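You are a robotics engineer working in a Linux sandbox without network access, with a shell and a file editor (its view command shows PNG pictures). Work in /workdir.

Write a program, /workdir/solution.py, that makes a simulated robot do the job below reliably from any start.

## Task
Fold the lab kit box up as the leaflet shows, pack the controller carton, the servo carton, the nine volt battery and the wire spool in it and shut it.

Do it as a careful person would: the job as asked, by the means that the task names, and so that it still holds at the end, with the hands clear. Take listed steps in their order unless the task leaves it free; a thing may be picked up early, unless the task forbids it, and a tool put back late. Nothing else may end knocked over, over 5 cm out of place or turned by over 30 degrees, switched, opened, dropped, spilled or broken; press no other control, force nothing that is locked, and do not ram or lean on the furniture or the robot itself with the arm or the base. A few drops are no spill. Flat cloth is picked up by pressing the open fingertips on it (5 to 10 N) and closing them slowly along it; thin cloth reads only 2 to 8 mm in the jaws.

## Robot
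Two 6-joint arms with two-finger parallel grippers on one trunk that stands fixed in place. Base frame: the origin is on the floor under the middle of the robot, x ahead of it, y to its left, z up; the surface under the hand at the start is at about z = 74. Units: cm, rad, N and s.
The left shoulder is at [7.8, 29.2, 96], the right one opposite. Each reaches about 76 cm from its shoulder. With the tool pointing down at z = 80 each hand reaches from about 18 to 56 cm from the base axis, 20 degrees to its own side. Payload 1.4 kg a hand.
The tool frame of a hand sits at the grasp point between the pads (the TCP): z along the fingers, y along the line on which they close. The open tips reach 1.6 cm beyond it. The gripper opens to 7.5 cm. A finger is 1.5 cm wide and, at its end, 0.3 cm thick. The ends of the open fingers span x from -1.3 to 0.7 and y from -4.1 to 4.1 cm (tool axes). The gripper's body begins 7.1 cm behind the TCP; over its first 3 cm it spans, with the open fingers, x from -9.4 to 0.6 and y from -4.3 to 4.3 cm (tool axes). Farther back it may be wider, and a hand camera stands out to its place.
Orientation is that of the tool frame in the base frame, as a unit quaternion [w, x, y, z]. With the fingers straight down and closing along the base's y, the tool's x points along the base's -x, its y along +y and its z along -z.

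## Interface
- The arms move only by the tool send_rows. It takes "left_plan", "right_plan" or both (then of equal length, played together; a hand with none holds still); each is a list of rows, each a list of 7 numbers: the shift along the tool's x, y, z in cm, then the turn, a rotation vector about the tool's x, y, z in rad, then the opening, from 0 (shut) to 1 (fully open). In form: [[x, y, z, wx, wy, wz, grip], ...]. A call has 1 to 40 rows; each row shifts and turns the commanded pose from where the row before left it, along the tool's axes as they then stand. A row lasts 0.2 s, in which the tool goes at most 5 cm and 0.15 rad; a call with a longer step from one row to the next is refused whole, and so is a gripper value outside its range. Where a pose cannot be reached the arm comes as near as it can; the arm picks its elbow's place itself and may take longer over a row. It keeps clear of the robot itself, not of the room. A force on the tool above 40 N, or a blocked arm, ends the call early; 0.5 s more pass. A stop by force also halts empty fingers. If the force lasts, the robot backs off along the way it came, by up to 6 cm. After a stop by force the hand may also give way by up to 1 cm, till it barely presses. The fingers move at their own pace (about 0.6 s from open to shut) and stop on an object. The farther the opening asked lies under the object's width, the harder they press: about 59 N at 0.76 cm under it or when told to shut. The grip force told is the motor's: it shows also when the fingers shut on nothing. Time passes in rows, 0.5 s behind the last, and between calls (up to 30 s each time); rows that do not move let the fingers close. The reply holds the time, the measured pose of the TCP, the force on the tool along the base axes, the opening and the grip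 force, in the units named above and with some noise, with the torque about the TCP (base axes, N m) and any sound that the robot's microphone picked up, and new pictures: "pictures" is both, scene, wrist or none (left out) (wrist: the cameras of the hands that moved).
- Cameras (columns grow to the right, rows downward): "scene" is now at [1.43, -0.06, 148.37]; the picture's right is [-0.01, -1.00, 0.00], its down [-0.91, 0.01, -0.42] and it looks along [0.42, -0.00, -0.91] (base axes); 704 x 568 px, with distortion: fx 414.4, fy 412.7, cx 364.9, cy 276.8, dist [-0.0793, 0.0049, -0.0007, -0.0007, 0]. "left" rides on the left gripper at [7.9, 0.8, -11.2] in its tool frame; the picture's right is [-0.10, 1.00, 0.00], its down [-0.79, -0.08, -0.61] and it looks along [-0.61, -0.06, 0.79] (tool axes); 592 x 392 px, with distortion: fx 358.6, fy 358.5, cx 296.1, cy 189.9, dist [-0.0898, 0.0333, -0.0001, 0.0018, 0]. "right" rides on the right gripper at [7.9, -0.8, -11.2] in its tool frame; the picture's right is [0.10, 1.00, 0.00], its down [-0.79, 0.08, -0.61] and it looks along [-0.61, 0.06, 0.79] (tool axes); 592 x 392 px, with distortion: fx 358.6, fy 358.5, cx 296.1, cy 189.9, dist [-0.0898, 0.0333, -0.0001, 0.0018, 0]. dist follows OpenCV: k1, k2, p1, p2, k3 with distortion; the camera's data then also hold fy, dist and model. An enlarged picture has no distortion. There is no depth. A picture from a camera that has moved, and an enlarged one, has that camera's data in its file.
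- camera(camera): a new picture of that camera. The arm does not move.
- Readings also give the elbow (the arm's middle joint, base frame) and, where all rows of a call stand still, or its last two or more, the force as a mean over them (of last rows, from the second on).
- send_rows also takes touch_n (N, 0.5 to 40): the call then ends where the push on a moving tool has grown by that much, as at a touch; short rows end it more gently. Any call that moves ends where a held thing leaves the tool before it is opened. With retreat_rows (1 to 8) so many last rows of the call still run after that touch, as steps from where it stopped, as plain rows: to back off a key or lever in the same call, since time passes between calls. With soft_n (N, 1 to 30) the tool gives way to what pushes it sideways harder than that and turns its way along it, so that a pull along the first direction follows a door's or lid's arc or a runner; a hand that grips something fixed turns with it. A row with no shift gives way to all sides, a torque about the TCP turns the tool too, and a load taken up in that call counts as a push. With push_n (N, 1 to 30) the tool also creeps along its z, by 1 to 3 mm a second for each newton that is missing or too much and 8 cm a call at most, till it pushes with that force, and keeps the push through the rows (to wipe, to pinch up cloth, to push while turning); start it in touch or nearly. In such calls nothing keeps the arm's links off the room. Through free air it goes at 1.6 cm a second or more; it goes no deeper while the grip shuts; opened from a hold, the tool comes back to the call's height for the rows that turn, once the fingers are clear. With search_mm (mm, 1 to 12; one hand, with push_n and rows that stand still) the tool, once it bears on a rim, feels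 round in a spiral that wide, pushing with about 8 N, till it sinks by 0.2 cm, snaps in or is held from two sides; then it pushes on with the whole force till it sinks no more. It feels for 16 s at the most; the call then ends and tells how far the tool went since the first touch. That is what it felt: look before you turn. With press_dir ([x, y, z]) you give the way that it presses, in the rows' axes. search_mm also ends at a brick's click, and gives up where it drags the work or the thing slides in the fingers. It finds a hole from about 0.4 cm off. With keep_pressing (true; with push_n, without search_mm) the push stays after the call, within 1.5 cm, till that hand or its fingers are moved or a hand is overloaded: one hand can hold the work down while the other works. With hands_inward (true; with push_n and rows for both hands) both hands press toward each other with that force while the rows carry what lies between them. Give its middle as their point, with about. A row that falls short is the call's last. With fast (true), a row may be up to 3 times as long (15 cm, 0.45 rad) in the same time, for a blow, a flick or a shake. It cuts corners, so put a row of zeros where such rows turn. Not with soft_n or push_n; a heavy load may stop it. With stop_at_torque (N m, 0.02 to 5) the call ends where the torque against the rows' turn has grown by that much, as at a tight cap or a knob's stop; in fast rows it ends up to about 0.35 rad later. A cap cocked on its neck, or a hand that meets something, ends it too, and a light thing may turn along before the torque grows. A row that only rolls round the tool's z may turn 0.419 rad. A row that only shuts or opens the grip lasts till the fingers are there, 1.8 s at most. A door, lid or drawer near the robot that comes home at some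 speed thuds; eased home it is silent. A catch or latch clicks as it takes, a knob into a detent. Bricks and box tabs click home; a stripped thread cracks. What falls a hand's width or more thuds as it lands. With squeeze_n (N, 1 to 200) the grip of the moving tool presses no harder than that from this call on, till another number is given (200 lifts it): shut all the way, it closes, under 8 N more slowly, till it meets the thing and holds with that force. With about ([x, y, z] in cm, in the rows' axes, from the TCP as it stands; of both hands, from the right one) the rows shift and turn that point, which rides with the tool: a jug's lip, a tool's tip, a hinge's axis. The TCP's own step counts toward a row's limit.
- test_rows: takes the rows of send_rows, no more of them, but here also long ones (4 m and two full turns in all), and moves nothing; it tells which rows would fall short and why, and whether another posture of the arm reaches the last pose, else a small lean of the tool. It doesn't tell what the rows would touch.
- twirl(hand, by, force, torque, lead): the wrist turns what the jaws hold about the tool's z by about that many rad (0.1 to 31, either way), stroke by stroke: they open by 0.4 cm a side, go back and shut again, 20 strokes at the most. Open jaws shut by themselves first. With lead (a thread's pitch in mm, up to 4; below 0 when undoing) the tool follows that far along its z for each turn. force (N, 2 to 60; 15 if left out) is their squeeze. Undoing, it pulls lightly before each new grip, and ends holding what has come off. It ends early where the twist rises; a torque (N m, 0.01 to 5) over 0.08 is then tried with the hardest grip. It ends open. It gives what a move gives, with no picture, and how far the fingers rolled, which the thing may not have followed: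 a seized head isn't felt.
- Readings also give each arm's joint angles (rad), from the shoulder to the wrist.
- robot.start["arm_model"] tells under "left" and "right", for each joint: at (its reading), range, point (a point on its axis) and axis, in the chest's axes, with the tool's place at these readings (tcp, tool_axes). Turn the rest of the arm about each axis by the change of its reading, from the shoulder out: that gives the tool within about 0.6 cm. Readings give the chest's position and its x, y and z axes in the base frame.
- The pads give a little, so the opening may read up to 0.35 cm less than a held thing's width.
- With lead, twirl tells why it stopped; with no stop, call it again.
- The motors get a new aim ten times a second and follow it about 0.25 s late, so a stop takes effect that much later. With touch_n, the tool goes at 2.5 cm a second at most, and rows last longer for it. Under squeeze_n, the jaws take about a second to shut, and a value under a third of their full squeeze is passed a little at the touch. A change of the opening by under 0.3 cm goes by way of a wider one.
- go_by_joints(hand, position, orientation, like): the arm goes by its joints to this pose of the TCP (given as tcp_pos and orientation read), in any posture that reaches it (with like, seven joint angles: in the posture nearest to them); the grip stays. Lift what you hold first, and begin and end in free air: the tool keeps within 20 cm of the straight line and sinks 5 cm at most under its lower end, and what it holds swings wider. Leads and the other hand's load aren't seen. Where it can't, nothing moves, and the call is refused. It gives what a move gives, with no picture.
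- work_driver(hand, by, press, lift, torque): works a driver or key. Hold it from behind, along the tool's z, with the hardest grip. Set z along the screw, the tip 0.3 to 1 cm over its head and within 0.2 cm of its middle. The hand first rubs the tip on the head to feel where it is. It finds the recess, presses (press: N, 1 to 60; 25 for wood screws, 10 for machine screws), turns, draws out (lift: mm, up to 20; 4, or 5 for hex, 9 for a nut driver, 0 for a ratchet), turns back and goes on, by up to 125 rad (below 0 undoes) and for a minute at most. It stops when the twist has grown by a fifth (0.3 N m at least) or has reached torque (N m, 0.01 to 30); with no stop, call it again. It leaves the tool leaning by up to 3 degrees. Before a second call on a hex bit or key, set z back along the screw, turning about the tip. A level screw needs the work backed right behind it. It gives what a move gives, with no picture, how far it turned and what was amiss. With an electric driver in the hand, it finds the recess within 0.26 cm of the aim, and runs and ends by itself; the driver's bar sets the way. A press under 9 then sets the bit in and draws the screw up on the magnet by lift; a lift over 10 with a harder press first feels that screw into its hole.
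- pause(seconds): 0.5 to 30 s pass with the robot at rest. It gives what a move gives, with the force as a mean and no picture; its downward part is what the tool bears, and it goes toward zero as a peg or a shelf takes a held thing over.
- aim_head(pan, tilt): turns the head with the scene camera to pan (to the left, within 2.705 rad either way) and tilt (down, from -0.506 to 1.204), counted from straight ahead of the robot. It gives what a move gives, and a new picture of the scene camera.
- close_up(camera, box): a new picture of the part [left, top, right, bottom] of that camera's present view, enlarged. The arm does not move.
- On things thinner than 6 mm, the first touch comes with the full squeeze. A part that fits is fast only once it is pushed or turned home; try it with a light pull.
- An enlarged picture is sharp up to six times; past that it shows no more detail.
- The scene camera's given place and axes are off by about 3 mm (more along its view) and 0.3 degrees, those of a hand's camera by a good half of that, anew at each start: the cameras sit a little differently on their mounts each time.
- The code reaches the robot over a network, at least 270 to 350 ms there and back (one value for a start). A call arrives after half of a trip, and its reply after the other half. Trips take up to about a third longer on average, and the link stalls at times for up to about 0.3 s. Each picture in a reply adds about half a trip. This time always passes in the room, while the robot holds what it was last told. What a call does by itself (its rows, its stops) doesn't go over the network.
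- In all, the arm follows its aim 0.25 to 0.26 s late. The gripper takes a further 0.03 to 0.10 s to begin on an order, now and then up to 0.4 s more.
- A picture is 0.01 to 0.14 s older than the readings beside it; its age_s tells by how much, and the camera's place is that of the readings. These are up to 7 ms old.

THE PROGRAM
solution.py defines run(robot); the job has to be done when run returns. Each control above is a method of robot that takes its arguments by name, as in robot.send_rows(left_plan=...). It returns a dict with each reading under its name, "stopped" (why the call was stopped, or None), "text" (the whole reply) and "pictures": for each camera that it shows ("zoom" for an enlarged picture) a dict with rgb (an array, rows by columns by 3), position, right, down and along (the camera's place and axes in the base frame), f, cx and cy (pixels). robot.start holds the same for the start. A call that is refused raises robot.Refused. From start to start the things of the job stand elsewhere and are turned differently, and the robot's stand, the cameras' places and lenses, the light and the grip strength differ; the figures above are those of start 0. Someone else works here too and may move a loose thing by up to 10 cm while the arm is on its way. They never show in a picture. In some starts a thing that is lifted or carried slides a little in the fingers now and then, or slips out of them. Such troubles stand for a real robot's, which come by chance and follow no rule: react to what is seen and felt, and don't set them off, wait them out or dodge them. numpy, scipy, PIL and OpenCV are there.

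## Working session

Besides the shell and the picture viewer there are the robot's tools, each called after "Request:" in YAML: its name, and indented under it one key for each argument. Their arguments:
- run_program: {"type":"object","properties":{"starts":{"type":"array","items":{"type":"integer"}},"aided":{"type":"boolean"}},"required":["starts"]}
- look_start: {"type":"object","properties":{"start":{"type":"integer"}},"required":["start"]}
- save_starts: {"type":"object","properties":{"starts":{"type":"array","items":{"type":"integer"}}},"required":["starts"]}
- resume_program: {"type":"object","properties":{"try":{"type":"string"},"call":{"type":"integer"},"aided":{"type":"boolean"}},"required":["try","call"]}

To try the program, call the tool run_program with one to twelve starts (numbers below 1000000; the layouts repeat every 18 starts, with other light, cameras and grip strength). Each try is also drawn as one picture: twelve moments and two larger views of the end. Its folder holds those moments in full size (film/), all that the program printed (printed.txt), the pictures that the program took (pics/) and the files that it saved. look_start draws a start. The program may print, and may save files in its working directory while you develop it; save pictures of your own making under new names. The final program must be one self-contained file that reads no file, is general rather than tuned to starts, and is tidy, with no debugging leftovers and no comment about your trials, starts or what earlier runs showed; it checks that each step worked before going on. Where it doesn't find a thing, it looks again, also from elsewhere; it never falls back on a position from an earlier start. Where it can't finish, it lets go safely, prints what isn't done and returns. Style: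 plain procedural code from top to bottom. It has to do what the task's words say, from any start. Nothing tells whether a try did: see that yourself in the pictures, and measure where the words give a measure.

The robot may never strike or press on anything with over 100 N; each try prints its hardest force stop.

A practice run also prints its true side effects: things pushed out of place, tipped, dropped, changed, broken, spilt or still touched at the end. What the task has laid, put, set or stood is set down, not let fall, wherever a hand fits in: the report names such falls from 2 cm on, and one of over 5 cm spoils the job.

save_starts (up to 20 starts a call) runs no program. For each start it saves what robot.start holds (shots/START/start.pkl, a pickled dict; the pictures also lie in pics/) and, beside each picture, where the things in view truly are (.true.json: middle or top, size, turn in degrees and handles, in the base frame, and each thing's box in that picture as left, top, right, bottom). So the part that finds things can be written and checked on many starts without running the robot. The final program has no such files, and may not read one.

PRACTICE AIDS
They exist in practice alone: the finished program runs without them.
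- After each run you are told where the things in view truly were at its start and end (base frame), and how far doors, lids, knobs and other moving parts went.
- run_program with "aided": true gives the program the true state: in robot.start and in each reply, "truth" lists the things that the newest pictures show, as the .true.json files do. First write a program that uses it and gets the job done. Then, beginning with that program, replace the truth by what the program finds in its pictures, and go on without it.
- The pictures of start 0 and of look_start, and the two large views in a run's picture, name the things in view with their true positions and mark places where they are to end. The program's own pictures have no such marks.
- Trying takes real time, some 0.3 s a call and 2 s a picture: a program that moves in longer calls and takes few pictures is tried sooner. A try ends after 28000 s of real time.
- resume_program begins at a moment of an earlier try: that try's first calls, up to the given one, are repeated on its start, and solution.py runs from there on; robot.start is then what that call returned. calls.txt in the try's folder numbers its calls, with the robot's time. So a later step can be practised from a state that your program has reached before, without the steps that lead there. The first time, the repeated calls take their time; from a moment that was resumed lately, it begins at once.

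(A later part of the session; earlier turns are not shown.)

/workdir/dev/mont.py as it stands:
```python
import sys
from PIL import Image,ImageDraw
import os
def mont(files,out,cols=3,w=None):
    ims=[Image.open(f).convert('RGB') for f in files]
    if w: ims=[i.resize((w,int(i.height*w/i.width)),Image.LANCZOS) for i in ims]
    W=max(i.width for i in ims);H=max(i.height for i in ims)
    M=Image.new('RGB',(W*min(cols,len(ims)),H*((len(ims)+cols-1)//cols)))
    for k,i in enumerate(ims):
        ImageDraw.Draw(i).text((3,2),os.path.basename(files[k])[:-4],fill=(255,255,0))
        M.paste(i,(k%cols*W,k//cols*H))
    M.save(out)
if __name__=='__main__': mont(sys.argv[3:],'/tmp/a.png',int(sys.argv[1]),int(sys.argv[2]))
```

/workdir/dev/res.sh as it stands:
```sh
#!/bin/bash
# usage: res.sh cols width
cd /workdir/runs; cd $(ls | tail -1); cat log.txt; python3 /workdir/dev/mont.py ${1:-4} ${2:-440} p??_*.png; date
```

```bash
/workdir/dev/res.sh 4 450
```

```text
anchor [-0.23 -0.06 -0.44] 460.2
anchor [-0.15  0.15 -0.35] 461.2
   >> seat heard: click, click
seat l (0.1,-7.5,5.5) e(0.1,-0.3,-0.1) F(0,-1,6) g0.0 | (37.1,3.9,74.1) -180  wt 80.7 iw 98.4
F10 l (0.1,-7.5,5.4) e(0.1,-0.3,-0.2) F(-0,-1,14) g0.0 | (37.1,3.9,74.1) -180  
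F15 l (0.1,-7.5,5.3) e(0.1,-0.3,-0.3) F(-2,-0,16) g0.0 | (37.1,3.9,74.1) -180  wt 88.9 iw 90.3
off l (0.1,-7.2,9.0) e(0.1,-0.0,0.0) F(2,-1,-1) g0.0 | (37.1,3.9,74.2) -180  
take l (0.0,-7.1,3.5) e(0.0,0.2,-0.0) F(2,-1,2) g0.9 | (37.1,3.7,74.2) -180  iw 91.7
drag l (-0.0,-7.1,3.6) e(-0.0,0.2,-0.0) F(-2,2,-0) g0.9 | (35.1,5.8,74.2) -145  
drop l (0.2,-7.4,9.5) e(0.2,-0.1,0.0) F(-0,-0,-2) g3.0 | (35.1,5.8,74.2) -145  wt 87.8
rlw 1.0410702859193441 right [-4.   16.    0.28] (-1, 12, 0, -40, 24, 0)
rlw in r (13.4,22.1,-0.1) e(-0.3,0.3,-0.1) F(12,-0,6) g6.9 | (35.1,5.8,74.2) -145  
rlw lift l (-3.8,15.5,-0.0) e(0.2,-0.5,-0.3) F(-3,-3,18) g0.0 r (6.7,23.8,4.6) e(-5.7,2.0,1.2) F(-3,2,-2) g6.8 | (35.0,5.6,74.2) -144  
rlw out l (-4.2,15.6,0.2) e(-0.2,-0.4,-0.1) F(-1,1,13) g0.0 r (14.2,21.8,2.5) e(0.1,0.0,0.1) F(1,-2,2) g3.4 | (35.0,5.6,74.2) -144  
rlw up r (7.0,22.9,5.0) e(-2.9,1.1,1.6) F(4,-1,1) g3.4 | (35.0,5.6,74.2) -144  
rlw over r (5.3,22.5,1.2) e(-0.9,0.7,-0.5) F(3,-1,0) g3.4 | (35.0,5.6,74.2) -144  
rlw rel r (11.3,21.9,8.0) e(0.1,0.1,0.0) F(-2,1,-2) g3.4 | (35.0,5.6,74.2) -144  
take l (-0.1,-7.3,3.3) e(-0.1,-0.0,-0.2) F(1,-0,2) g0.9 | (35.1,5.5,74.2) -144  iw 92.9
drag l (-0.0,-7.5,3.6) e(-0.0,-0.2,0.0) F(3,-0,-0) g0.9 | (39.6,6.0,74.4) 165 1 
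drop l (0.1,-7.6,9.5) e(0.1,-0.3,0.0) F(1,1,-2) g3.0 | (39.6,6.0,74.2) 165  wt 86.5
llw 1.6333333333333333 right [ 4.   16.    0.28] (-1, -22, 0, -40, 24, -75)
llw in r (-12.9,22.0,-0.2) e(0.8,0.2,-0.2) F(-12,0,2) g6.8 | (39.6,6.0,74.2) 165  
llw lift l (4.3,15.4,0.2) e(0.3,-0.6,-0.1) F(5,-1,21) g0.0 r (-4.8,23.5,2.6) e(7.6,1.7,-0.9) F(4,1,1) g6.7 | (39.6,5.9,74.2) 165  
llw out l (4.6,15.6,0.3) e(0.6,-0.4,-0.0) F(1,-1,15) g0.0 r (-14.1,21.8,2.6) e(-0.0,-0.0,0.1) F(6,2,0) g3.4 | (39.6,5.9,74.2) 165  
llw up r (-6.7,22.2,3.8) e(3.3,0.4,0.4) F(-6,-1,-1) g3.4 | (39.6,5.9,74.2) 165  
llw over r (-4.3,22.5,0.7) e(1.9,0.7,-1.0) F(-2,-1,-2) g3.4 | (39.6,5.9,74.2) 165  
llw rel r (-11.2,21.9,7.9) e(0.0,0.1,-0.1) F(2,1,-2) g3.4 | (39.6,5.9,74.2) 165  
lf 1.5158052655425962 right [ 0.   15.5   0.28] (-1, 0, 0, 0, 24, 75)
lf in r (-0.1,31.3,-0.1) e(-0.1,-0.6,-0.1) F(4,14,3) g6.9 | (39.7,5.9,74.2) 165  
lf lift l (0.8,15.2,0.0) e(0.8,-0.3,-0.3) F(1,-4,21) g0.0 r (-1.4,25.5,4.3) e(-1.4,-5.0,0.8) F(-1,-1,-2) g6.8 | (39.7,5.9,74.2) 165  
lf out l (0.6,15.0,0.1) e(0.6,-0.5,-0.2) F(1,-0,16) g0.0 r (-0.1,32.3,2.5) e(-0.1,0.0,-0.0) F(-0,-1,2) g3.4 | (39.7,5.9,74.2) 165  
lf up r (-0.8,25.8,4.6) e(-0.8,-2.2,1.1) F(-2,0,-2) g3.4 | (39.7,5.9,74.2) 165  
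lf over r (-0.4,23.5,1.2) e(-0.4,-0.7,-0.5) F(1,2,0) g3.4 | (39.7,5.9,74.2) 165  
lf rel r (-0.0,29.2,8.0) e(-0.0,-0.1,0.0) F(1,-1,-3) g3.4 | (39.7,5.9,74.2) 165  
  [1 lid] t=610 (39.7,5.8,74.2) 165  
MARK lid 182
flap r (0.1,27.2,2.4) e(0.1,-0.1,-0.1) F(-0,0,2) g0.0 | (39.7,5.8,74.1) 165  
lift r (0.1,22.2,14.1) e(0.1,-0.1,-0.1) F(3,5,-0) g0.0 | (39.7,5.8,74.1) 165  
around r (-0.1,29.9,1.4) e(-0.1,-0.1,-0.1) F(1,-1,2) g0.0 | (39.7,5.8,74.1) 165  
up r (-0.1,8.1,18.8) e(-0.1,-0.6,0.4) F(4,3,-1) g0.0 | (39.7,5.8,74.1) 165  
  [2 up] t=638 (39.7,5.8,74.1) 165  
114 r (2.8,2.1,17.5) e(-0.2,-0.7,0.2) F(2,4,-1) g0.0 | (39.7,5.8,74.1) 165  
off l (0.1,-11.0,10.1) e(0.1,0.0,0.1) F(5,3,-0) g0.0 | (39.7,5.8,74.1) 165  
  [3 off] t=646 (39.7,5.8,74.1) 165  
158 r (3.0,-0.3,8.8) e(-0.0,0.2,-0.4) F(-0,-0,2) g0.0 | (39.7,5.8,74.1) 165  
  [4 158] t=649 (39.7,5.8,74.1) 165  
tuck l (-1.9,-5.3,8.0) e(0.1,0.5,-0.2) F(-7,-3,-2) g0.0 | (39.7,5.8,74.1) 165  
170 l (-2.1,-5.9,6.5) e(-0.1,0.4,0.1) F(7,4,1) g0.0 r (3.2,-0.5,6.4) e(0.2,0.7,-1.0) F(2,4,2) g0.0 | (39.7,5.8,74.1) 165  
  [5 170] t=655 (39.7,5.8,74.1) 165  
179 r (3.3,-1.2,4.0) e(0.3,1.7,-2.1) F(3,4,1) g0.0 | (39.7,5.8,74.1) 165  
180 r (3.7,-0.4,1.2) e(0.7,3.9,-4.7) F(2,4,0) g0.0 | (39.7,5.8,74.1) 165  
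  [6 180] t=662 (39.7,5.8,74.1) 165  
  [7 shut] t=668 (39.7,5.8,74.1) 165  
MARK shut 202
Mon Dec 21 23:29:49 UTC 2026
```

View /tmp/a.png

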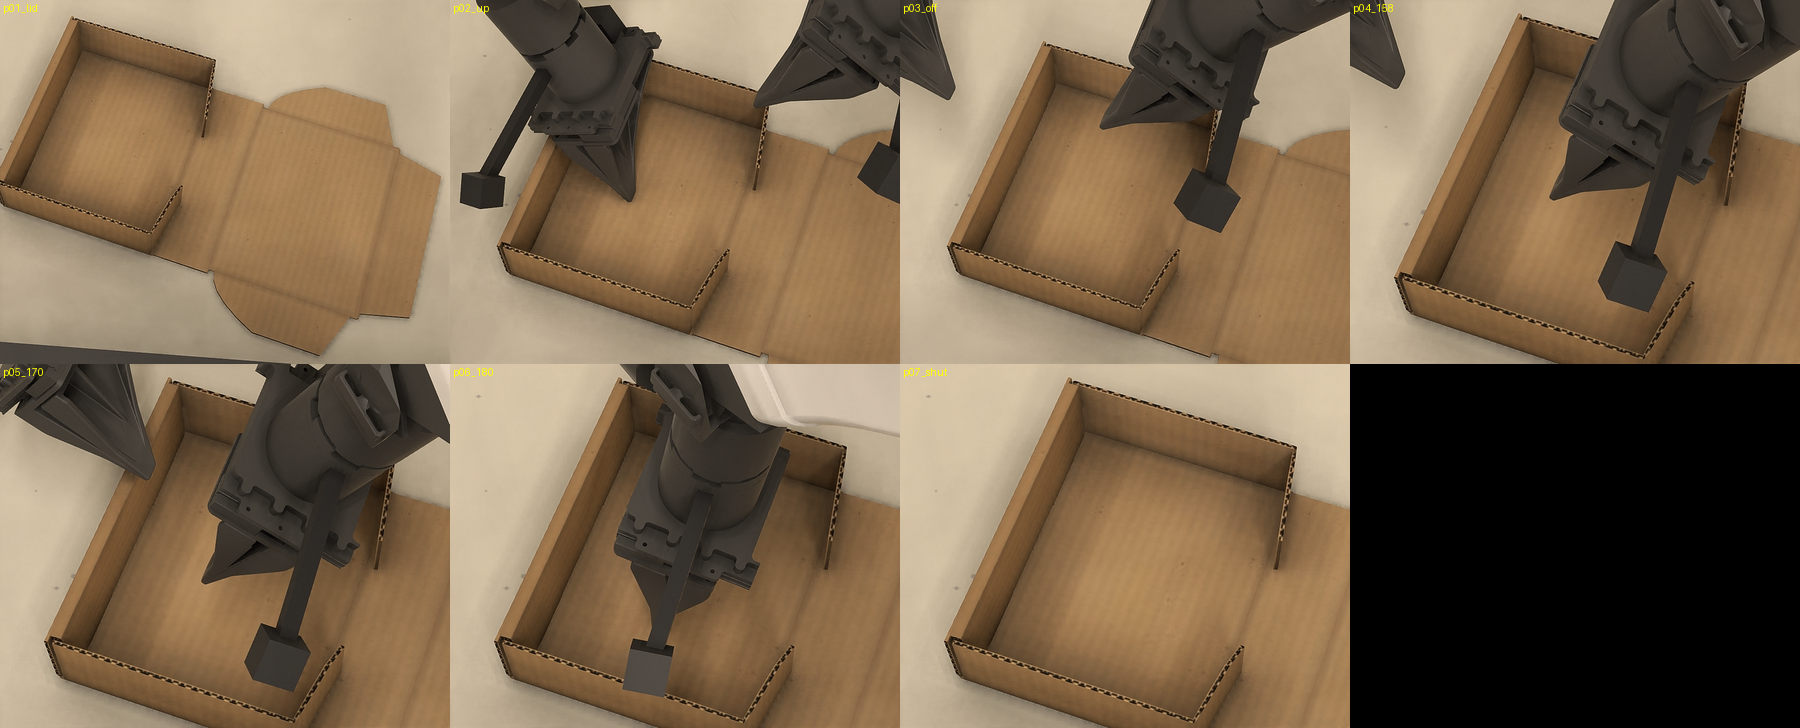

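```bash
cd /workdir/dev && ls && cat lib2.py
```

```text
cal0.py
dry.py
e1.py
e10.py
e11.py
e12.py
e13.py
e14.py
e15.py
e16.py
e17.py
e18.py
e19.py
e2.py
e20.py
e21.py
e22.py
e23.py
e24.py
e3.py
e4.py
e5.py
e6.py
e7.py
e8.py
e9.py
kin.py
kin0.py
lib0.py
lib1.py
lib2.py
log.txt
mk.sh
mont.py
pl.py
res.sh
s1.py
st1.py
st2.py
st3.py
t.py
vis0.py
import time, pickle
from PIL import Image
np.set_printoptions(precision=2,suppress=True,linewidth=200)
S={};DRY=False
LOG=open('log.txt','w')
def print(*a):
    LOG.write(' '.join(str(x) for x in a)+'\n');LOG.flush()
OFF={'left':np.radians([-0.05,0.44,-0.49,0.36,-0.26,-3.56]),'right':np.radians([0.4,-0.83,1.44,-1.41,1.01,1.23])}
def raw(r,h):
    return np.array(r[h+'_tcp_pos'],float), Rot.from_quat(r[h+'_orientation'],scalar_first=True).as_matrix()
def rd(r,h):
    P,R,_=fk(h,ik(h,*raw(r,h))[0]+OFF[h]);return P[-1],R
def frame(z,x):
    z=np.array(z,float);z/=np.linalg.norm(z);x=np.array(x,float);x=x-z*(x@z);x/=np.linalg.norm(x)
    return np.c_[x,np.cross(z,x),z]
DOWN=frame([0,0,-1],[-1,0,0])
def rz(d): return rot((0,0,1),np.radians(d))
def ry(d): return rot((0,1,0),np.radians(d))
def rx(d): return rot((1,0,0),np.radians(d))
def cs(d): return np.cos(np.radians(d)),np.sin(np.radians(d))
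def proj(p,P):
    d=np.asarray(P,float)-p['position'];z=d@p['along'];x=d@p['right']/z;y=d@p['down']/z
    if 'dist' in p:
        k1,k2,p1,p2,k3=p['dist'];r2=x*x+y*y;k=1+k1*r2+k2*r2*r2
        x,y=x*k+2*p1*x*y+p2*(r2+2*x*x),y*k+p1*(r2+2*y*y)+2*p2*x*y
    return np.stack([p['f']*x+p['cx'],p.get('fy',p['f'])*y+p['cy']],-1)
class Count:
    def __init__(s,r): s.r=r;s.start=r.start;s.Refused=r.Refused
    def __getattr__(s,k):
        def f(**kw):
            S['calls']+=1;return getattr(s.r,k)(**kw)
        return f
def mark(name):
    print('MARK',name,S['calls']);pickle.dump({k:v for k,v in S.items() if k not in('robot','r')},open('mark_%s.pkl'%name,'wb'))
def sync(r):
    for h in SIDE:
        S[h]=raw(r,h);S[h+'w']=dict(p=rd(r,h)[0],R=rd(r,h)[1],o=np.zeros(3),F=np.zeros(3));S[h+'s']=np.zeros(6)
def init(robot):
    robot=Count(robot);S['calls']=0
    if 'STATE' in globals():
        S.update(pickle.loads(STATE));S['robot']=robot;S['r']=robot.start;S['n']=0;return robot
    S['robot']=robot;S['n']=0;S['r']=robot.start;S['scene']={k:v for k,v in robot.start['pictures']['scene'].items() if k!='rgb'}
    sync(robot.start)
    for h in SIDE: S[h+'g']=min(1,robot.start[h+'_finger_gap']/7.5)
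    truth(robot.start);S['box']=S['tbox'];return robot
def truth(r,tag=None):
    T={''.join(w[0] for w in t['name'].replace('lab kit box ','').split()):t for t in r.get('truth',[])}
    S.setdefault('ang',{}).update({n:t['now'] for n,t in T.items() if 'now' in t});S.setdefault('T',{}).update(T)
    if 'lkb' in T:
        b=T['lkb'];S['tbox']=(np.array([*b['centre'][:2],74.0]),rz(b['yaw']))
        if tag: print(tag,fm(b['centre']),int(b['yaw']),b['tilt'] or '',' '.join('%s %s'%(n,t['now']) for n,t in T.items() if 'now' in t and abs(t['now']-S.setdefault('shown',{}).get(n,0))>1.1))
        if tag: S['shown'].update({n:t['now'] for n,t in T.items() if 'now' in t and abs(t['now']-S['shown'].get(n,0))>1.1})
    return T
def ang(*names):
    truth(S['r']);return [90 if DRY else S['ang'].get(n,0) for n in names]
def rebox(): S['box']=S['tbox']
def save(pic,name,r=None):
    Image.fromarray(pic['rgb']).save(name+'.png');pic=dict(pic)
    if r: pic['reply']={k:v for k,v in r.items() if k!='pictures'}
    pickle.dump(pic,open(name+'.pkl','wb'))
def snap(tag,P=(0,0,0),half=100):
    if DRY: return
    robot=S['robot'];S['n']+=1
    if isinstance(P,str):
        r=robot.camera(camera=P);pic=r['pictures'][P]
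    else:
        c=proj(S['scene'],B(P))
        r=robot.close_up(camera='scene',box=[int(max(0,c[0]-half)),int(max(0,c[1]-half*.8)),int(min(704,c[0]+half)),int(min(568,c[1]+half*.8))]);pic=r['pictures']['zoom']
    pic['last']={k:v for k,v in S['r'].items() if k!='pictures'}
    save(pic,'p%02d_%s'%(S['n'],tag),r);truth(r,'  [%d %s] t=%.0f'%(S['n'],tag,S['r']['time_s']))
    return r
def B(p): return S['box'][0]+S['box'][1]@np.array(p,float)
def iB(p): return S['box'][1].T@(np.array(p,float)-S['box'][0])

KP=np.array([80,80,80,10,10,10.]);BAND=np.array([5,12,8.5,9,7,6])*1e-3;BIAS=np.array([0,0,-3.5,0,0,0])*1e-3
TIP=(0,0,1.6);FLEX=np.array([1,.6,.6,9,9,9])*1e-3
def A(p,R,o=TIP,F=(0,0,0),g=None,v=2.5,j=False):
    "waypoint in the base frame"
    return dict(p=np.array(p,float),R=R,o=np.array(o,float),F=np.array(F,float),g=g,v=v,j=j)
def W(p,R,o=TIP,F=(0,0,0),g=None,v=2.5,j=False):
    "waypoint: tool point o at box point p, R and force F (on the world) in box axes"
    return A(B(p),S['box'][1]@R,o,S['box'][1]@np.array(F,float),g,v,j)
def jac(h,q,pt):
    P,R,Ax=fk(h,q);return np.cross(Ax,pt-P[[0,1,2,3,4,4]]).T/100
def qof(h,w): return ik(h,w['p']-w['R']@w['o'],w['R'])
HAND=np.array([[0,0,1,.7],[-1,0,-1.5,1.4],[-2.5,0,-4.5,2.6],[-1,2.7,-8.6,1.6],[-1,-2.7,-8.6,1.6],[-7.8,2.7,-8.6,1.6],[-7.8,-2.7,-8.6,1.6],[-4.4,0,-10,4.2],[-4.4,0,-16.6,4.2],[3,0,-11,2.5],[8.5,0,-12,3]])
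def balls(h,q):
    P,R,_=fk(h,q);return np.r_[np.c_[P[-1]+HAND[:,:3]@R.T,HAND[:,3]],[[*(P[3]+f*(P[2]-P[3])),4.2] for f in (0,.25,.5,.75,1)]]
def plate(b): return (np.hypot(np.maximum(b[:,0]-16.5,0),np.maximum(b[:,2]-85,0))-b[:,3]).min()
def apart(a,b): return (np.linalg.norm(a[:,None,:3]-b[None,:,:3],axis=2)-a[:,None,3]-b[None,:,3]).min()
def count(h,a,b):
    d=np.linalg.norm(a['p']+a['R']@(b['o']-a['o'])-b['p']);w=Rot.from_matrix(a['R'].T@b['R']).magnitude()
    if b.get('j'):
        qa,qb=qof(h,a)[0],qof(h,b)[0];P=[fk(h,qa+f*(qb-qa)) for f in np.linspace(0,1,9)]
        d=8*max(np.linalg.norm(x[0][-1]-y[0][-1]) for x,y in zip(P,P[1:]));w=8*max(Rot.from_matrix(x[1].T@y[1]).magnitude() for x,y in zip(P,P[1:]))
    return int(max(1,np.ceil(max(d/b.get('v',2.5),w/0.13,np.linalg.norm(b['F']-a['F'])/4)-1e-6)))
def move(left=None,right=None,hold=0,tag='',tries=4,**kw):
    robot=S['robot'];P={h:(v if isinstance(v,list) else [v]) for h,v in (('left',left),('right',right)) if v is not None}
    Qc={h:[] for h in P};Q={h:[] for h in P};K=max(len(v) for v in P.values());rows={h:[] for h in P};seg=[];before={h:S[h+'w'] for h in SIDE};warn=set()
    for k in range(K):
        T={h:v[min(k,len(v)-1)] for h,v in P.items()}
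        n=max(count(h,S[h+'w'],T[h]) for h in P);seg+=[k]*n
        for h in P:
            a,b=S[h+'w'],T[h];o=b['o'];p0=a['p']+a['R']@(o-a['o']);w=Rot.from_matrix(a['R'].T@b['R']).as_rotvec();qa=qof(h,a)[0];ql=qa+FLEX*(jac(h,qa,a['p']).T@a['F']);qb=qof(h,b)[0]
            if b.get('g') is not None: S[h+'g']=b['g']
            for i in range(1,n+1):
                f=i/n;F=a['F']+f*(b['F']-a['F'])
                if b.get('j'): Pc,R,_=fk(h,qa+f*(qb-qa));p=Pc[-1]+R@o
                else: p=p0+f*(b['p']-p0);R=a['R']@Rot.from_rotvec(w*f).as_matrix()
                q,m=ik(h,p-R@o,R)
                Q[h].append(q);tau=jac(h,q,p).T@F;q=q+FLEX*tau
                S[h+'s']=np.clip(S[h+'s']+(q-ql)/0.002,-1,1);ql=q
                qc=q-OFF[h]+BAND*S[h+'s']+BIAS+tau/KP
                Pc,Rc,_=fk(h,qc);Qc[h].append(qc+OFF[h]*0)
                if min(m,ik(h,Pc[-1],Rc)[1])<0 and (h,k) not in warn: print('UNREACH',h,tag,k,i,q,m);warn.add((h,k))
                if (np.linalg.norm(Pc[-1]-p+R@o)>14.5 or Rot.from_matrix(R.T@Rc).magnitude()>.45) and (h,-1) not in warn: print('STRAIN',h,tag,k,fm(Pc[-1]-p+R@o));warn.add((h,-1))
                cp,cR=S[h];wv=Rot.from_matrix(cR.T@Rc).as_rotvec();d=cR.T@(Pc[-1]-cp)
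                sc=min(1,0.149/max(1e-9,np.linalg.norm(wv)),4.95/max(1e-9,np.linalg.norm(d)));wv*=sc;d*=sc
                rows[h].append([float(v) for v in (*d,*wv,S[h+'g'])]);S[h]=(cp+cR@d,cR@Rot.from_rotvec(wv).as_matrix())
            S[h+'w']=b
    for h in P: rows[h]+=[[0,0,0,0,0,0,S[h+'g']]]*hold
    if DRY:
        Bs={h:[balls(h,q) for q in Q.get(h,[qof(h,S[h+'w'])[0]]*len(seg))] for h in SIDE}
        pl=[min(plate(Bs[h][i]) for h in P) for i in range(len(seg))];ap=[apart(a,b) for a,b in zip(*Bs.values())];lo=min(min(b[2:,2]-b[2:,3]) for h in P for b in Bs[h])-74
        Cs={h:[balls(h,q) for q in Qc.get(h,[ik(h,*S[h])[0]]*len(seg))] for h in SIDE};cp=[apart(a,b) for a,b in zip(*Cs.values())]
        if min(cp)<6.5: print('NEAR',tag,'%.1f (%d)'%(min(cp),seg[np.argmin(cp)]))
        if min(pl)<.5 or min(ap)<1.5 or lo<2.3: print('CLEAR',tag,'plate %.1f (%d) apart %.1f (%d) low %.1f'%(min(pl),seg[np.argmin(pl)],min(ap),seg[np.argmin(ap)],lo))
        S['r']['time_s']+=.2*(len(seg)+hold)+.9;S['tbox']=S['box'];return S['r']
    seg+=[K-1]*hold
    for i in range(0,len(seg),40):
        r=robot.send_rows(**{h+'_plan':rows[h][i:i+40] for h in P},**kw);S['r']=r
        for l in r['text'].split('\n'):
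            if not any(l.startswith(w) for w in ('time_s','left_','right_','chest','head','left joints','right joints','stops so')): print('   >>',tag,l[:200])
        if 'out of reach' in r['text']: print('ABORT');snap('abort');raise SystemExit
        if 'now the measured one' in r['text']:
            sync(r)
            if tries==0: return r
            import re
            k=seg[min(len(seg)-1,i+int(re.search(r'in row (\d+)',r['text']).group(1))-1)]
            todo={h:[dict(w,v=w.get('v',2.5)*.8) for w in P[h][min(k,len(P[h])-1):]] if h in P else [dict(before[h],v=1,j=False)] for h in SIDE}
            return move(**todo,hold=hold,tag=tag,tries=tries-1,**kw)
    if tag:
        s=''
        for h in P:
            p,R=rd(r,h);w=S[h+'w'];s+=' %s %s e%s F%s g%.1f'%(h[0],fm(iB(p+R@w['o'])),fm(S['box'][1].T@(p+R@w['o']-w['p'])),fm(S['box'][1].T@r[h+'_wrist_force'],0),r[h+'_finger_gap'])
        truth(r,tag+s+' |')
    else: truth(r)
    return r
def here(h,o=TIP):
    p,R=rd(S['r'],h);return iB(p+R@np.array(o))
D=frame([0,0,-1],[0,-1,0])   # camera toward the box's front; tool y = -u
def park(h): return A((26,42*SIDE[h],96),DOWN,v=4.5,j=True)
def HD(h): return {'left':-1,'right':1}[h]
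def press(h,p,R,F):
    return [W(np.add(p,(0,0,1.2)),R,g=0),W(p,R,F=(0,0,-3),v=.35),W(p,R,F=(0,0,-F))]
def tipzoom(h,o,tag,half=49):
    if DRY: return
    s=SIDE[h];c=proj(dict(position=np.array([7.9,.8*s,-11.2]),right=np.array([-.1*s,1,0]),down=np.array([-.79,-.08*s,-.61]),along=np.array([-.61,-.06*s,.79]),f=358.6,cx=296,cy=190),o)
    r=S['robot'].close_up(camera=h,box=[int(c[0]-half),int(c[1]-half*.66),int(c[0]+half),int(c[1]+half*.66)]);S['n']+=1;save(r['pictures']['zoom'],'p%02d_%s'%(S['n'],tag),r)
def fm(v,n=1): return '('+','.join('%.*f'%(n,x) for x in v)+')'
def anchor():
    if DRY: return
    for h in SIDE:
        p,R=raw(S['r'],h);p=p+(0,0,1);r=S['robot'].go_by_joints(hand=h,position=p.tolist(),orientation=Rot.from_matrix(R).as_quat(scalar_first=True).tolist(),like=S['r'][h+'_joint angles'])
        S['r']=r;S[h]=(p,R);S[h+'w']=dict(p=rd(r,h)[0],R=rd(r,h)[1],o=np.zeros(3),F=np.zeros(3));print('anchor',raw(r,h)[0]-p,r['time_s'])
```

```bash
cd /workdir/dev && cat st3.py pl.py && cat mk.sh res.sh dry.py
```

```text
Z=np.array([0,0,1.])
def lean(d,t): return rot(np.cross(Z,np.array(d,float)/np.linalg.norm(d)),np.radians(t))
def hold_down(o,p,R,F=20):
    move(**{o:[W(np.add(p,(0,0,8)),R,g=0,j=True,v=4)]+press(o,p,R,F)})
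def let_up(o,p,R,z=9): return [W(p,R),W(np.add(p,(0,0,z)),R)]
def az(a): return frame([0,0,-1],[*cs(a),0])
def away(h): return A((30,36*SIDE[h],90),lean((0,SIDE[h],0),10)@az(180),v=4.5,j=True,g=0)
def drag(h,p,R,poses,g=.4):
    p=np.array(p,float)
    move(**{h:[W(p+6*Z,R,g=g,j=True,v=4),W(p,R,v=1.2),W(p,R,g=0)]},hold=4,tag='take')
    for c,yaw in poses:
        S['box']=(np.array([*c,74.]),rz(yaw));move(**{h:W(p+.1*Z,R,v=1.2)},hold=2,tag='drag')
    move(**{h:[W(p,R,g=g)]*4+[W(p+6*Z,R)]},tag='drop');rebox()
def ear(h,s,e,flip,a0,a1,wait=15):
    c=np.array([9.65*s,7.31*e,0]);tag='lr'[s>0]+'fb'[e>0]+'e';M=lambda a:ry(1*s)@rz(s*e*a)
    R=az(90*e*flip);a2=min(88,a1-20)
    def P(a,g,dz=0,v=1): return W(c+M(a)@(0,4*e,4)+dz*Z,M(a)@R,g=g,v=v)
    move(**{h:[dict(P(a0,.5,4,4),j=True),P(a0,.5,v=1.5),P(a0,.25),P(a0,.25),P(a0,0)]},hold=3)
    move(**{h:[P(a,0) for a in np.linspace(a0,a1,int((a1-a0)/14)+2)[1:]]},hold=wait,tag=tag)
    move(**{h:[P(a,0) for a in np.linspace(a1,a2,6)[1:]]+[P(a2,.35)]*3+[P(a2,.35,4,2)]},tag=tag+' rel')
class Edge:
    def __init__(s,c,d,L,R0): s.c=np.array(c,float);s.d=np.array(d,float);s.L=L;s.R0=R0
    def P(s,r,z,t,Fr=0,Fz=0,v=.5,up=0,g=.45):
        o=(.6*np.sign(np.round(-s.R0[2,0],2)),3.75*g*np.sign(s.R0[:,1]@s.d),1.6-up)
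        return W(s.c+r*s.d+z*Z,lean(s.d,t)@s.R0,o,-Fr*s.d+Fz*Z,g=g,v=v)
    def arc(s,a,r,t,Fr,Ft,v=.4,**k):
        x,n=cs(a);return s.P(r*x+.14*n,r*n+.14-.14*x,t,Fr*x+Ft*n,-Fr*n+Ft*x,v,**k)
def crack(h,E,Fr,M,o,hp,HR,tag,t=5):
    L=E.L;Ft=M/L;P=lambda *a,**k:E.P(*a,**k,g=.9);arc=lambda *a:E.arc(*a,g=.9)
    move(**{h:[dict(P(L+1.1,7,t,v=4),j=True),P(L+1.1,1,t,v=2),P(L+1.1,0,t,0,-3,.35),P(L,0,t,.7*Fr,-3,.4),P(L,0,t,Fr,-3)]},tag=tag+' in')
    move(**{h:[arc(2,L,t,Fr,.25*Ft,.3),arc(10,L,t,Fr,.7*Ft,.35),arc(22,L,t+2,Fr,Ft),arc(35,L,t+5,Fr,Ft),arc(48,L,t+9,.9*Fr,.9*Ft)],o:[W(hp,HR,F=.4*Fr*E.d-17*Z)]},hold=10,tag=tag+' lift')
def fold(h,E,Fr,M,o,hp,HR,over,Fo,tag,wait=25):
    P,arc,L=E.P,E.arc,E.L;Ft=.7*M/(L-1.2)
    crack(h,E,Fr,M,o,hp,HR,tag)
    move(**{h:[arc(33,L,14,1,0,.8,g=.9),arc(28,L+1.5,18,0,0,.8,g=.9)]+[arc(28,L+1.5,20,0,0,g=g) for g in (.8,.7,.6,.5,.45)]+[arc(27,L+.9,25,0,0,.8,up=1.2)],o:W(hp,HR,F=-12*Z)},tag=tag+' out')
    move(**{h:[arc(30,L,25,2,1,up=1.2),arc(45,L,25,2,.7*Ft,.5,up=1.2),arc(65,L,25,1,.8*Ft,.6,up=1.2),arc(80,L-1.2,25,0,Ft,.6)]},tag=tag+' up')
    move(**{h:[arc(a,L-1.2,t,0,Ft,.7) for a,t in ((100,25),(120,20),(135,15)) if a<over]+[arc(over,L-1.2,15,0,Fo or Ft,.7)]},hold=wait,tag=tag+' over')
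    move(**{h:[arc(a,L-1.2,t,0,0,1.2) for a,t in ((125,15),(100,20),(70,20)) if a<over]+[P(2,8,20,v=2)]},tag=tag+' rel')
HR=lean((.3,1,0),28)@az(10);hp=np.array((0,3,.28))
def front(h,o,R0):
    E=Edge((0,-7.65,0),(0,-1,0),11.15,R0);L=E.L;P,arc=E.P,E.arc
    crack(h,E,6.5,28,o,hp,HR,'front')
    move(**{h:[arc(33,L,14,0,0,1,g=.9),arc(30,L+1.5,18,0,0,1,g=.9),P(L+1.5,8,25,v=2,g=.9),P(L+2.5,8,25,g=0,v=.7),P(L+2.5,1.5,45,g=0,v=2)],o:W(hp,HR,F=-12*Z)},tag='out')
    if ang('fw')[0]<12: return
    move(**{h:[arc(12,L-1.5,45,0,0,1.2,g=0),arc(30,L-1.8,45,0,2,.7,g=0),arc(47,L-2,45,0,2.5,.7,g=0),arc(65,L-2.5,35,0,2.5,.7,g=0),arc(80,L-3,35,0,2.5,.7,g=0)]},tag='80')
    def P(v,z,t,F=(0,0),g=0,sp=.6): return W((0,v,z),lean((0,-1,0),t)@R0,(0,3.75*g*np.sign(R0[1,1]),1.6),(0,*F),g=g,v=sp)
    def a2(a,t,F,r=4.4,gap=None):
        x,n=cs(a);v=-7.65+.67*a/180+r*n+.15*x;z=5.45+r*x+.15*n
        return P(v,z,t,F,min(.85,(v+7.9)/cs(t)[0]/7.5 if gap is None else gap/7.5))
    move(**{h:[P(-9,7.9,35,(2,0),g) for g in (0,.1,.2,.3,.4,.5,.6,.7,.8)]},tag='open')
    move(**{h:[a2(0,35,(2,0),3.6,gap=6),a2(10,35,(4,-.5),4.1,gap=6),a2(45,35,(4.5,-4),gap=6),a2(70,30,(2.5,-5),gap=6),a2(90,25,(1,-5.5))]},tag='r90')
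    move(**{h:[a2(100,20,(1,-5.5)),a2(110,15,(1,-5.5)),a2(120,10,(1.5,-5.5)),a2(130,5,(2,-5))]},tag='r130')
    move(**{h:[a2(140,0,(2,-5)),a2(150,0,(2,-4)),a2(160,0,(2,-3))]},tag='r160')
    move(**{h:[a2(170,0,(2,-2)),a2(180,0,(2,-2)),P(-6.85,1.5,0,(1,-2),.11)]},hold=3,tag='pinch');mark('pinch')
    move(**{h:[P(-6.85,1.5,0,g=.11)]+[P(-6,1.5,0,g=.35)]*3+[P(-6,8,0,g=.35,sp=2)]},tag='free');return ang('fw')[0]>80
def seat(h,u):
    R=az(55)
    move(**{h:[W((u,-7.2,8),R,g=0,j=True),W((u,-7.2,6.3),R),W((u,-7.2,5.6),R,F=(0,0,-4),v=.4)]},tag='seat')
    for F in (10,16,24): r=move(**{h:W((u,-7.2,5.6),R,F=(0,0,-F))},hold=2,tag='F%d'%F)
    move(**{h:[W((u,-7.2,5.6),R),W((u,-7.2,9),R)]},tag='off')
def ears():
    Rh=lean((.3,1,0),22)@az(20);ph=np.array((0,10.5,.28));hold_down('right',ph,Rh,15)
    ear('left',-1,-1,1,-42,142);ear('left',1,-1,1,-42,55,8);ear('left',1,-1,-1,20,142)
    move(right=let_up('right',ph,Rh));rebox()
    HL=lean((.3,-1,0),22)@az(-20);hl=np.array((0,-11,.28));move(right=away('right'),left=W(hl+9*Z,HL,g=0,j=True));hold_down('left',hl,HL,15)
    ear('right',-1,1,1,-42,142);ear('right',1,1,1,-42,55,8);ear('right',1,1,-1,20,142)
    move(left=let_up('left',hl,HL));rebox();mark('ears')
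def planned(c,d,L,spots,Fr,M,tag):
    m,h,E,o,p,R,info=plan_fold(c,d,L,(0,),spots,Fr,True);print(tag,m,h,p,info)
    move(**{h:away(h)});hold_down(o,p,R,17);rebox()
    fold(h,E,Fr,M,o,p,R,155,0,tag);move(**{o:let_up(o,p,R)});rebox()
def lidwork():
    drag('left',(0,-7.3,3.5),az(0),[((35,6),-145)])
    s=1;planned((9.19*s,21.8,0),(s,0,0),4.55,[(-4.5*s,21,.28),(-4*s,16,.28),(-4*s,25,.28)],8,19,'rlw');move(right=away('right'))
    drag('left',(0,-7.3,3.5),az(0),[((39.5,6),-195)])
    s=-1;planned((9.19*s,21.8,0),(s,0,0),4.55,[(-4.5*s,21,.28),(-4*s,16,.28),(-4*s,25,.28)],8,19,'llw')
    planned((0,27.29,0),(0,1,0),4.63,[(0,15.5,.28),(4,17,.28),(-4,17,.28)],10,26,'lf')
    move(right=away('right'),left=away('left'));snap('lid',(0,12,0),110);mark('lid')
def close():
    HL=lean((0,-1,0),30)@az(0);p=np.array((0,-.8,.28));hold_down('left',p,HL,12);R0=az(0);V=(0,1,0)
    def G(a,g,dz=0,v=1.5): return W((0,7.65,.14)+rx(a)@(0,19.64,0)+rx(.7*a)@(0,0,2.4+dz),rx(.7*a)@R0,g=g,v=v)
    move(right=[dict(G(0,.45,5,4),j=True),G(0,.45),G(0,.2),G(0,0)],hold=3,tag='flap')
    move(right=[G(a,0) for a in (10,20,30,37)],hold=15,tag='lift')
    move(right=[G(28,0),G(17,0)]+[G(17,.45)]*3+[G(17,.45,4),W((0,31,12),R0,g=0,v=3),W((0,30,1.5),lean(V,45)@R0,v=3)],tag='around')
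    def U(a,r,t,F,z=.14,v=1.2,b=0):
        x,n=cs(a);X,N=cs(a+b);return W((3*(z>1),7.65+r*x+.4*n,z+r*n-.4*x),lean(V,t)@R0,F=(0,-F*N,F*X),v=v)
    move(right=[U(6,19,50,0),U(22,17.5,50,1),U(45,17.5,45,1.5),U(65,18,40,1.5),U(88,18.3,35,1.5)],tag='up');snap('up',(0,3,5),90)
    move(right=[U(100,13,35,2,5.46),U(114,12.8,35,2,5.46)],hold=5,tag='114')
    move(left=[W(p,HL),W(p+13*(-HL[:,2]),HL),W((0,-11,10),lean((0,-1,0),55)@R0)],tag='off');snap('off',(0,3,5),90)
    move(right=[U(130,12,30,1.5,5.46),U(145,10.5,30,1.5,5.46),U(158,9,30,1.5,5.46)],tag='158');snap('158',(0,0,5),70)
    T=lean((0,-1,0),55)@R0
    move(left=[W((-2,-9,8.2),T),W((-2,-5.8,8.2),T,F=(0,1,0),v=.6)],tag='tuck')
    move(right=U(170,9,30,2,5.46,.4),left=W((-2,-6.3,6.4),T,F=(0,1,0)),tag='170');snap('170',(0,0,5),70)
    move(left=[W((-2,-10,7.5),T),away('left')]);move(right=[U(179,10.5,25,4,5.46,.4)],tag='179');move(right=[U(180,12,20,10,5.46,.4)],hold=3,tag='180');snap('180',(0,0,5),70)
    move(right=[U(180,12,20,0,5.46),W((0,-3,14),lean(V,20)@R0),away('right')]);snap('shut',(0,0,5),70);mark('shut')
def ease(h,w):
    "how far inside the arm's limits a waypoint lies (1 = enough), and the arm's spheres"
    q,m=qof(h,w)
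    if m<0: return m*10,None
    qc=q+(jac(h,q,w['p']).T@w['F'])*(1/KP+FLEX);P,R,_=fk(h,qc);b=balls(h,q);bc=balls(h,qc)
    strain=(15-np.linalg.norm(P[-1]+R@w['o']-w['p']))/2
    return min(m/.12,(qc-LIM[:,0]).min()/.12,(LIM[:,1]-qc).min()/.12,ik(h,P[-1],R)[1]/.12,plate(b)/1.5,strain,(b[2:,2]-b[2:,3]).min()-76),np.stack([b,bc])
def off_tray(b):
    b=b[0];p=(b[:,:3]-S['box'][0])@S['box'][1]
    return (np.linalg.norm(np.maximum(np.abs(p)-(9.8,8.5,5.6),0),axis=1)-b[:,3]).min()
def plan_fold(c,d,L,shifts,spots,Fr,tray,hands=SIDE):
    d=np.array(d,float);e=np.cross(Z,d);found=[]
    for h in hands:
        for flip in (1,-1):
            for t in (0,12,-12,22,-22):
                for k in shifts:
                    E=Edge(c+k*e,d,L,lean(e,t)@frame(-Z,flip*e));s=2;bs=[]
                    for w in (E.arc(155,L-1.2,15,0,4),E.arc(30,L+.9,25,0,0,up=1.2),E.arc(22,L,7,Fr,4,g=.9),E.P(L,0,5,Fr,-3,g=.9),E.P(L+1.1,0,5,g=.9),E.arc(80,L-1.2,25,0,4)):
                        m,b=ease(h,w);s=min(s,m)
                        if s<0: break
                        bs.append(b)
                        if tray: s=min(s,off_tray(b)/.7)
                    if s>=0: found.append((s-abs(t)/60-abs(k)/20,h,E,np.concatenate(bs,1),(flip,t,k)))
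    best=(-9,)
    for s,h,E,bs,info in sorted(found,key=lambda f:-f[0])[:6]:
        if s<best[0]: break
        o='left' if h=='right' else 'right'
        for p in spots:
            p=np.array(p,float)+info[2]*e;home=iB((6,30*SIDE[o],0))-p;a0=np.degrees(np.arctan2(home[1],home[0]))
            for da in (0,-40,40):
                for t in (12,24,35):
                    for ca in (-75,0,75):
                        R=lean((*cs(a0+da),0),t)@az(a0+ca);m,b=ease(o,W(p,R,F=.4*Fr*d-17*Z))
                        if min(s,m)<=best[0] or b is None: continue
                        m=min(s,m,apart(b[0],bs[0])/2,(apart(b[1],bs[1])-5)/2,off_tray(b)/.7 if tray else 9)
                        if m>best[0]: best=(m,h,E,o,p,R,info+(da,t,ca))
    return best
#!/bin/bash
# mk.sh exp.py [run mark]
cd /workdir/dev; cat kin.py lib2.py $1 > ../solution.py
if [ -n "$2" ]; then python3 -c "
import glob,pickle
b=open(glob.glob('/workdir/runs/$2*/mark_$3.pkl')[0],'rb').read();print('STATE=',repr(b))
import sys;print('call',pickle.loads(b)['calls'],file=sys.stderr)" >> ../solution.py; fi; python3 -m py_compile ../solution.py; date
#!/bin/bash
# usage: res.sh cols width
cd /workdir/runs; cd $(ls | tail -1); cat log.txt; python3 /workdir/dev/mont.py ${1:-4} ${2:-440} p??_*.png; date
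import sys,pickle,os
os.chdir('/tmp');g={'__name__':'x'};exec(open('/workdir/solution.py').read(),g);g['DRY']=True
class R:
    Refused=Exception
    start=pickle.load(open('/workdir/shots/17/start.pkl','rb'))
import json
R.start['truth']=[]
T=json.load(open('/workdir/shots/17/pics/000_scene.true.json'));T=T if isinstance(T,list) else T['things']
R.start['truth']=T if 'STATE' not in g else [t for t in T if 'lab kit' not in t['name']]
g['run'](R());print(open('/tmp/log.txt').read(),'time',g['S']['r']['time_s'])
```

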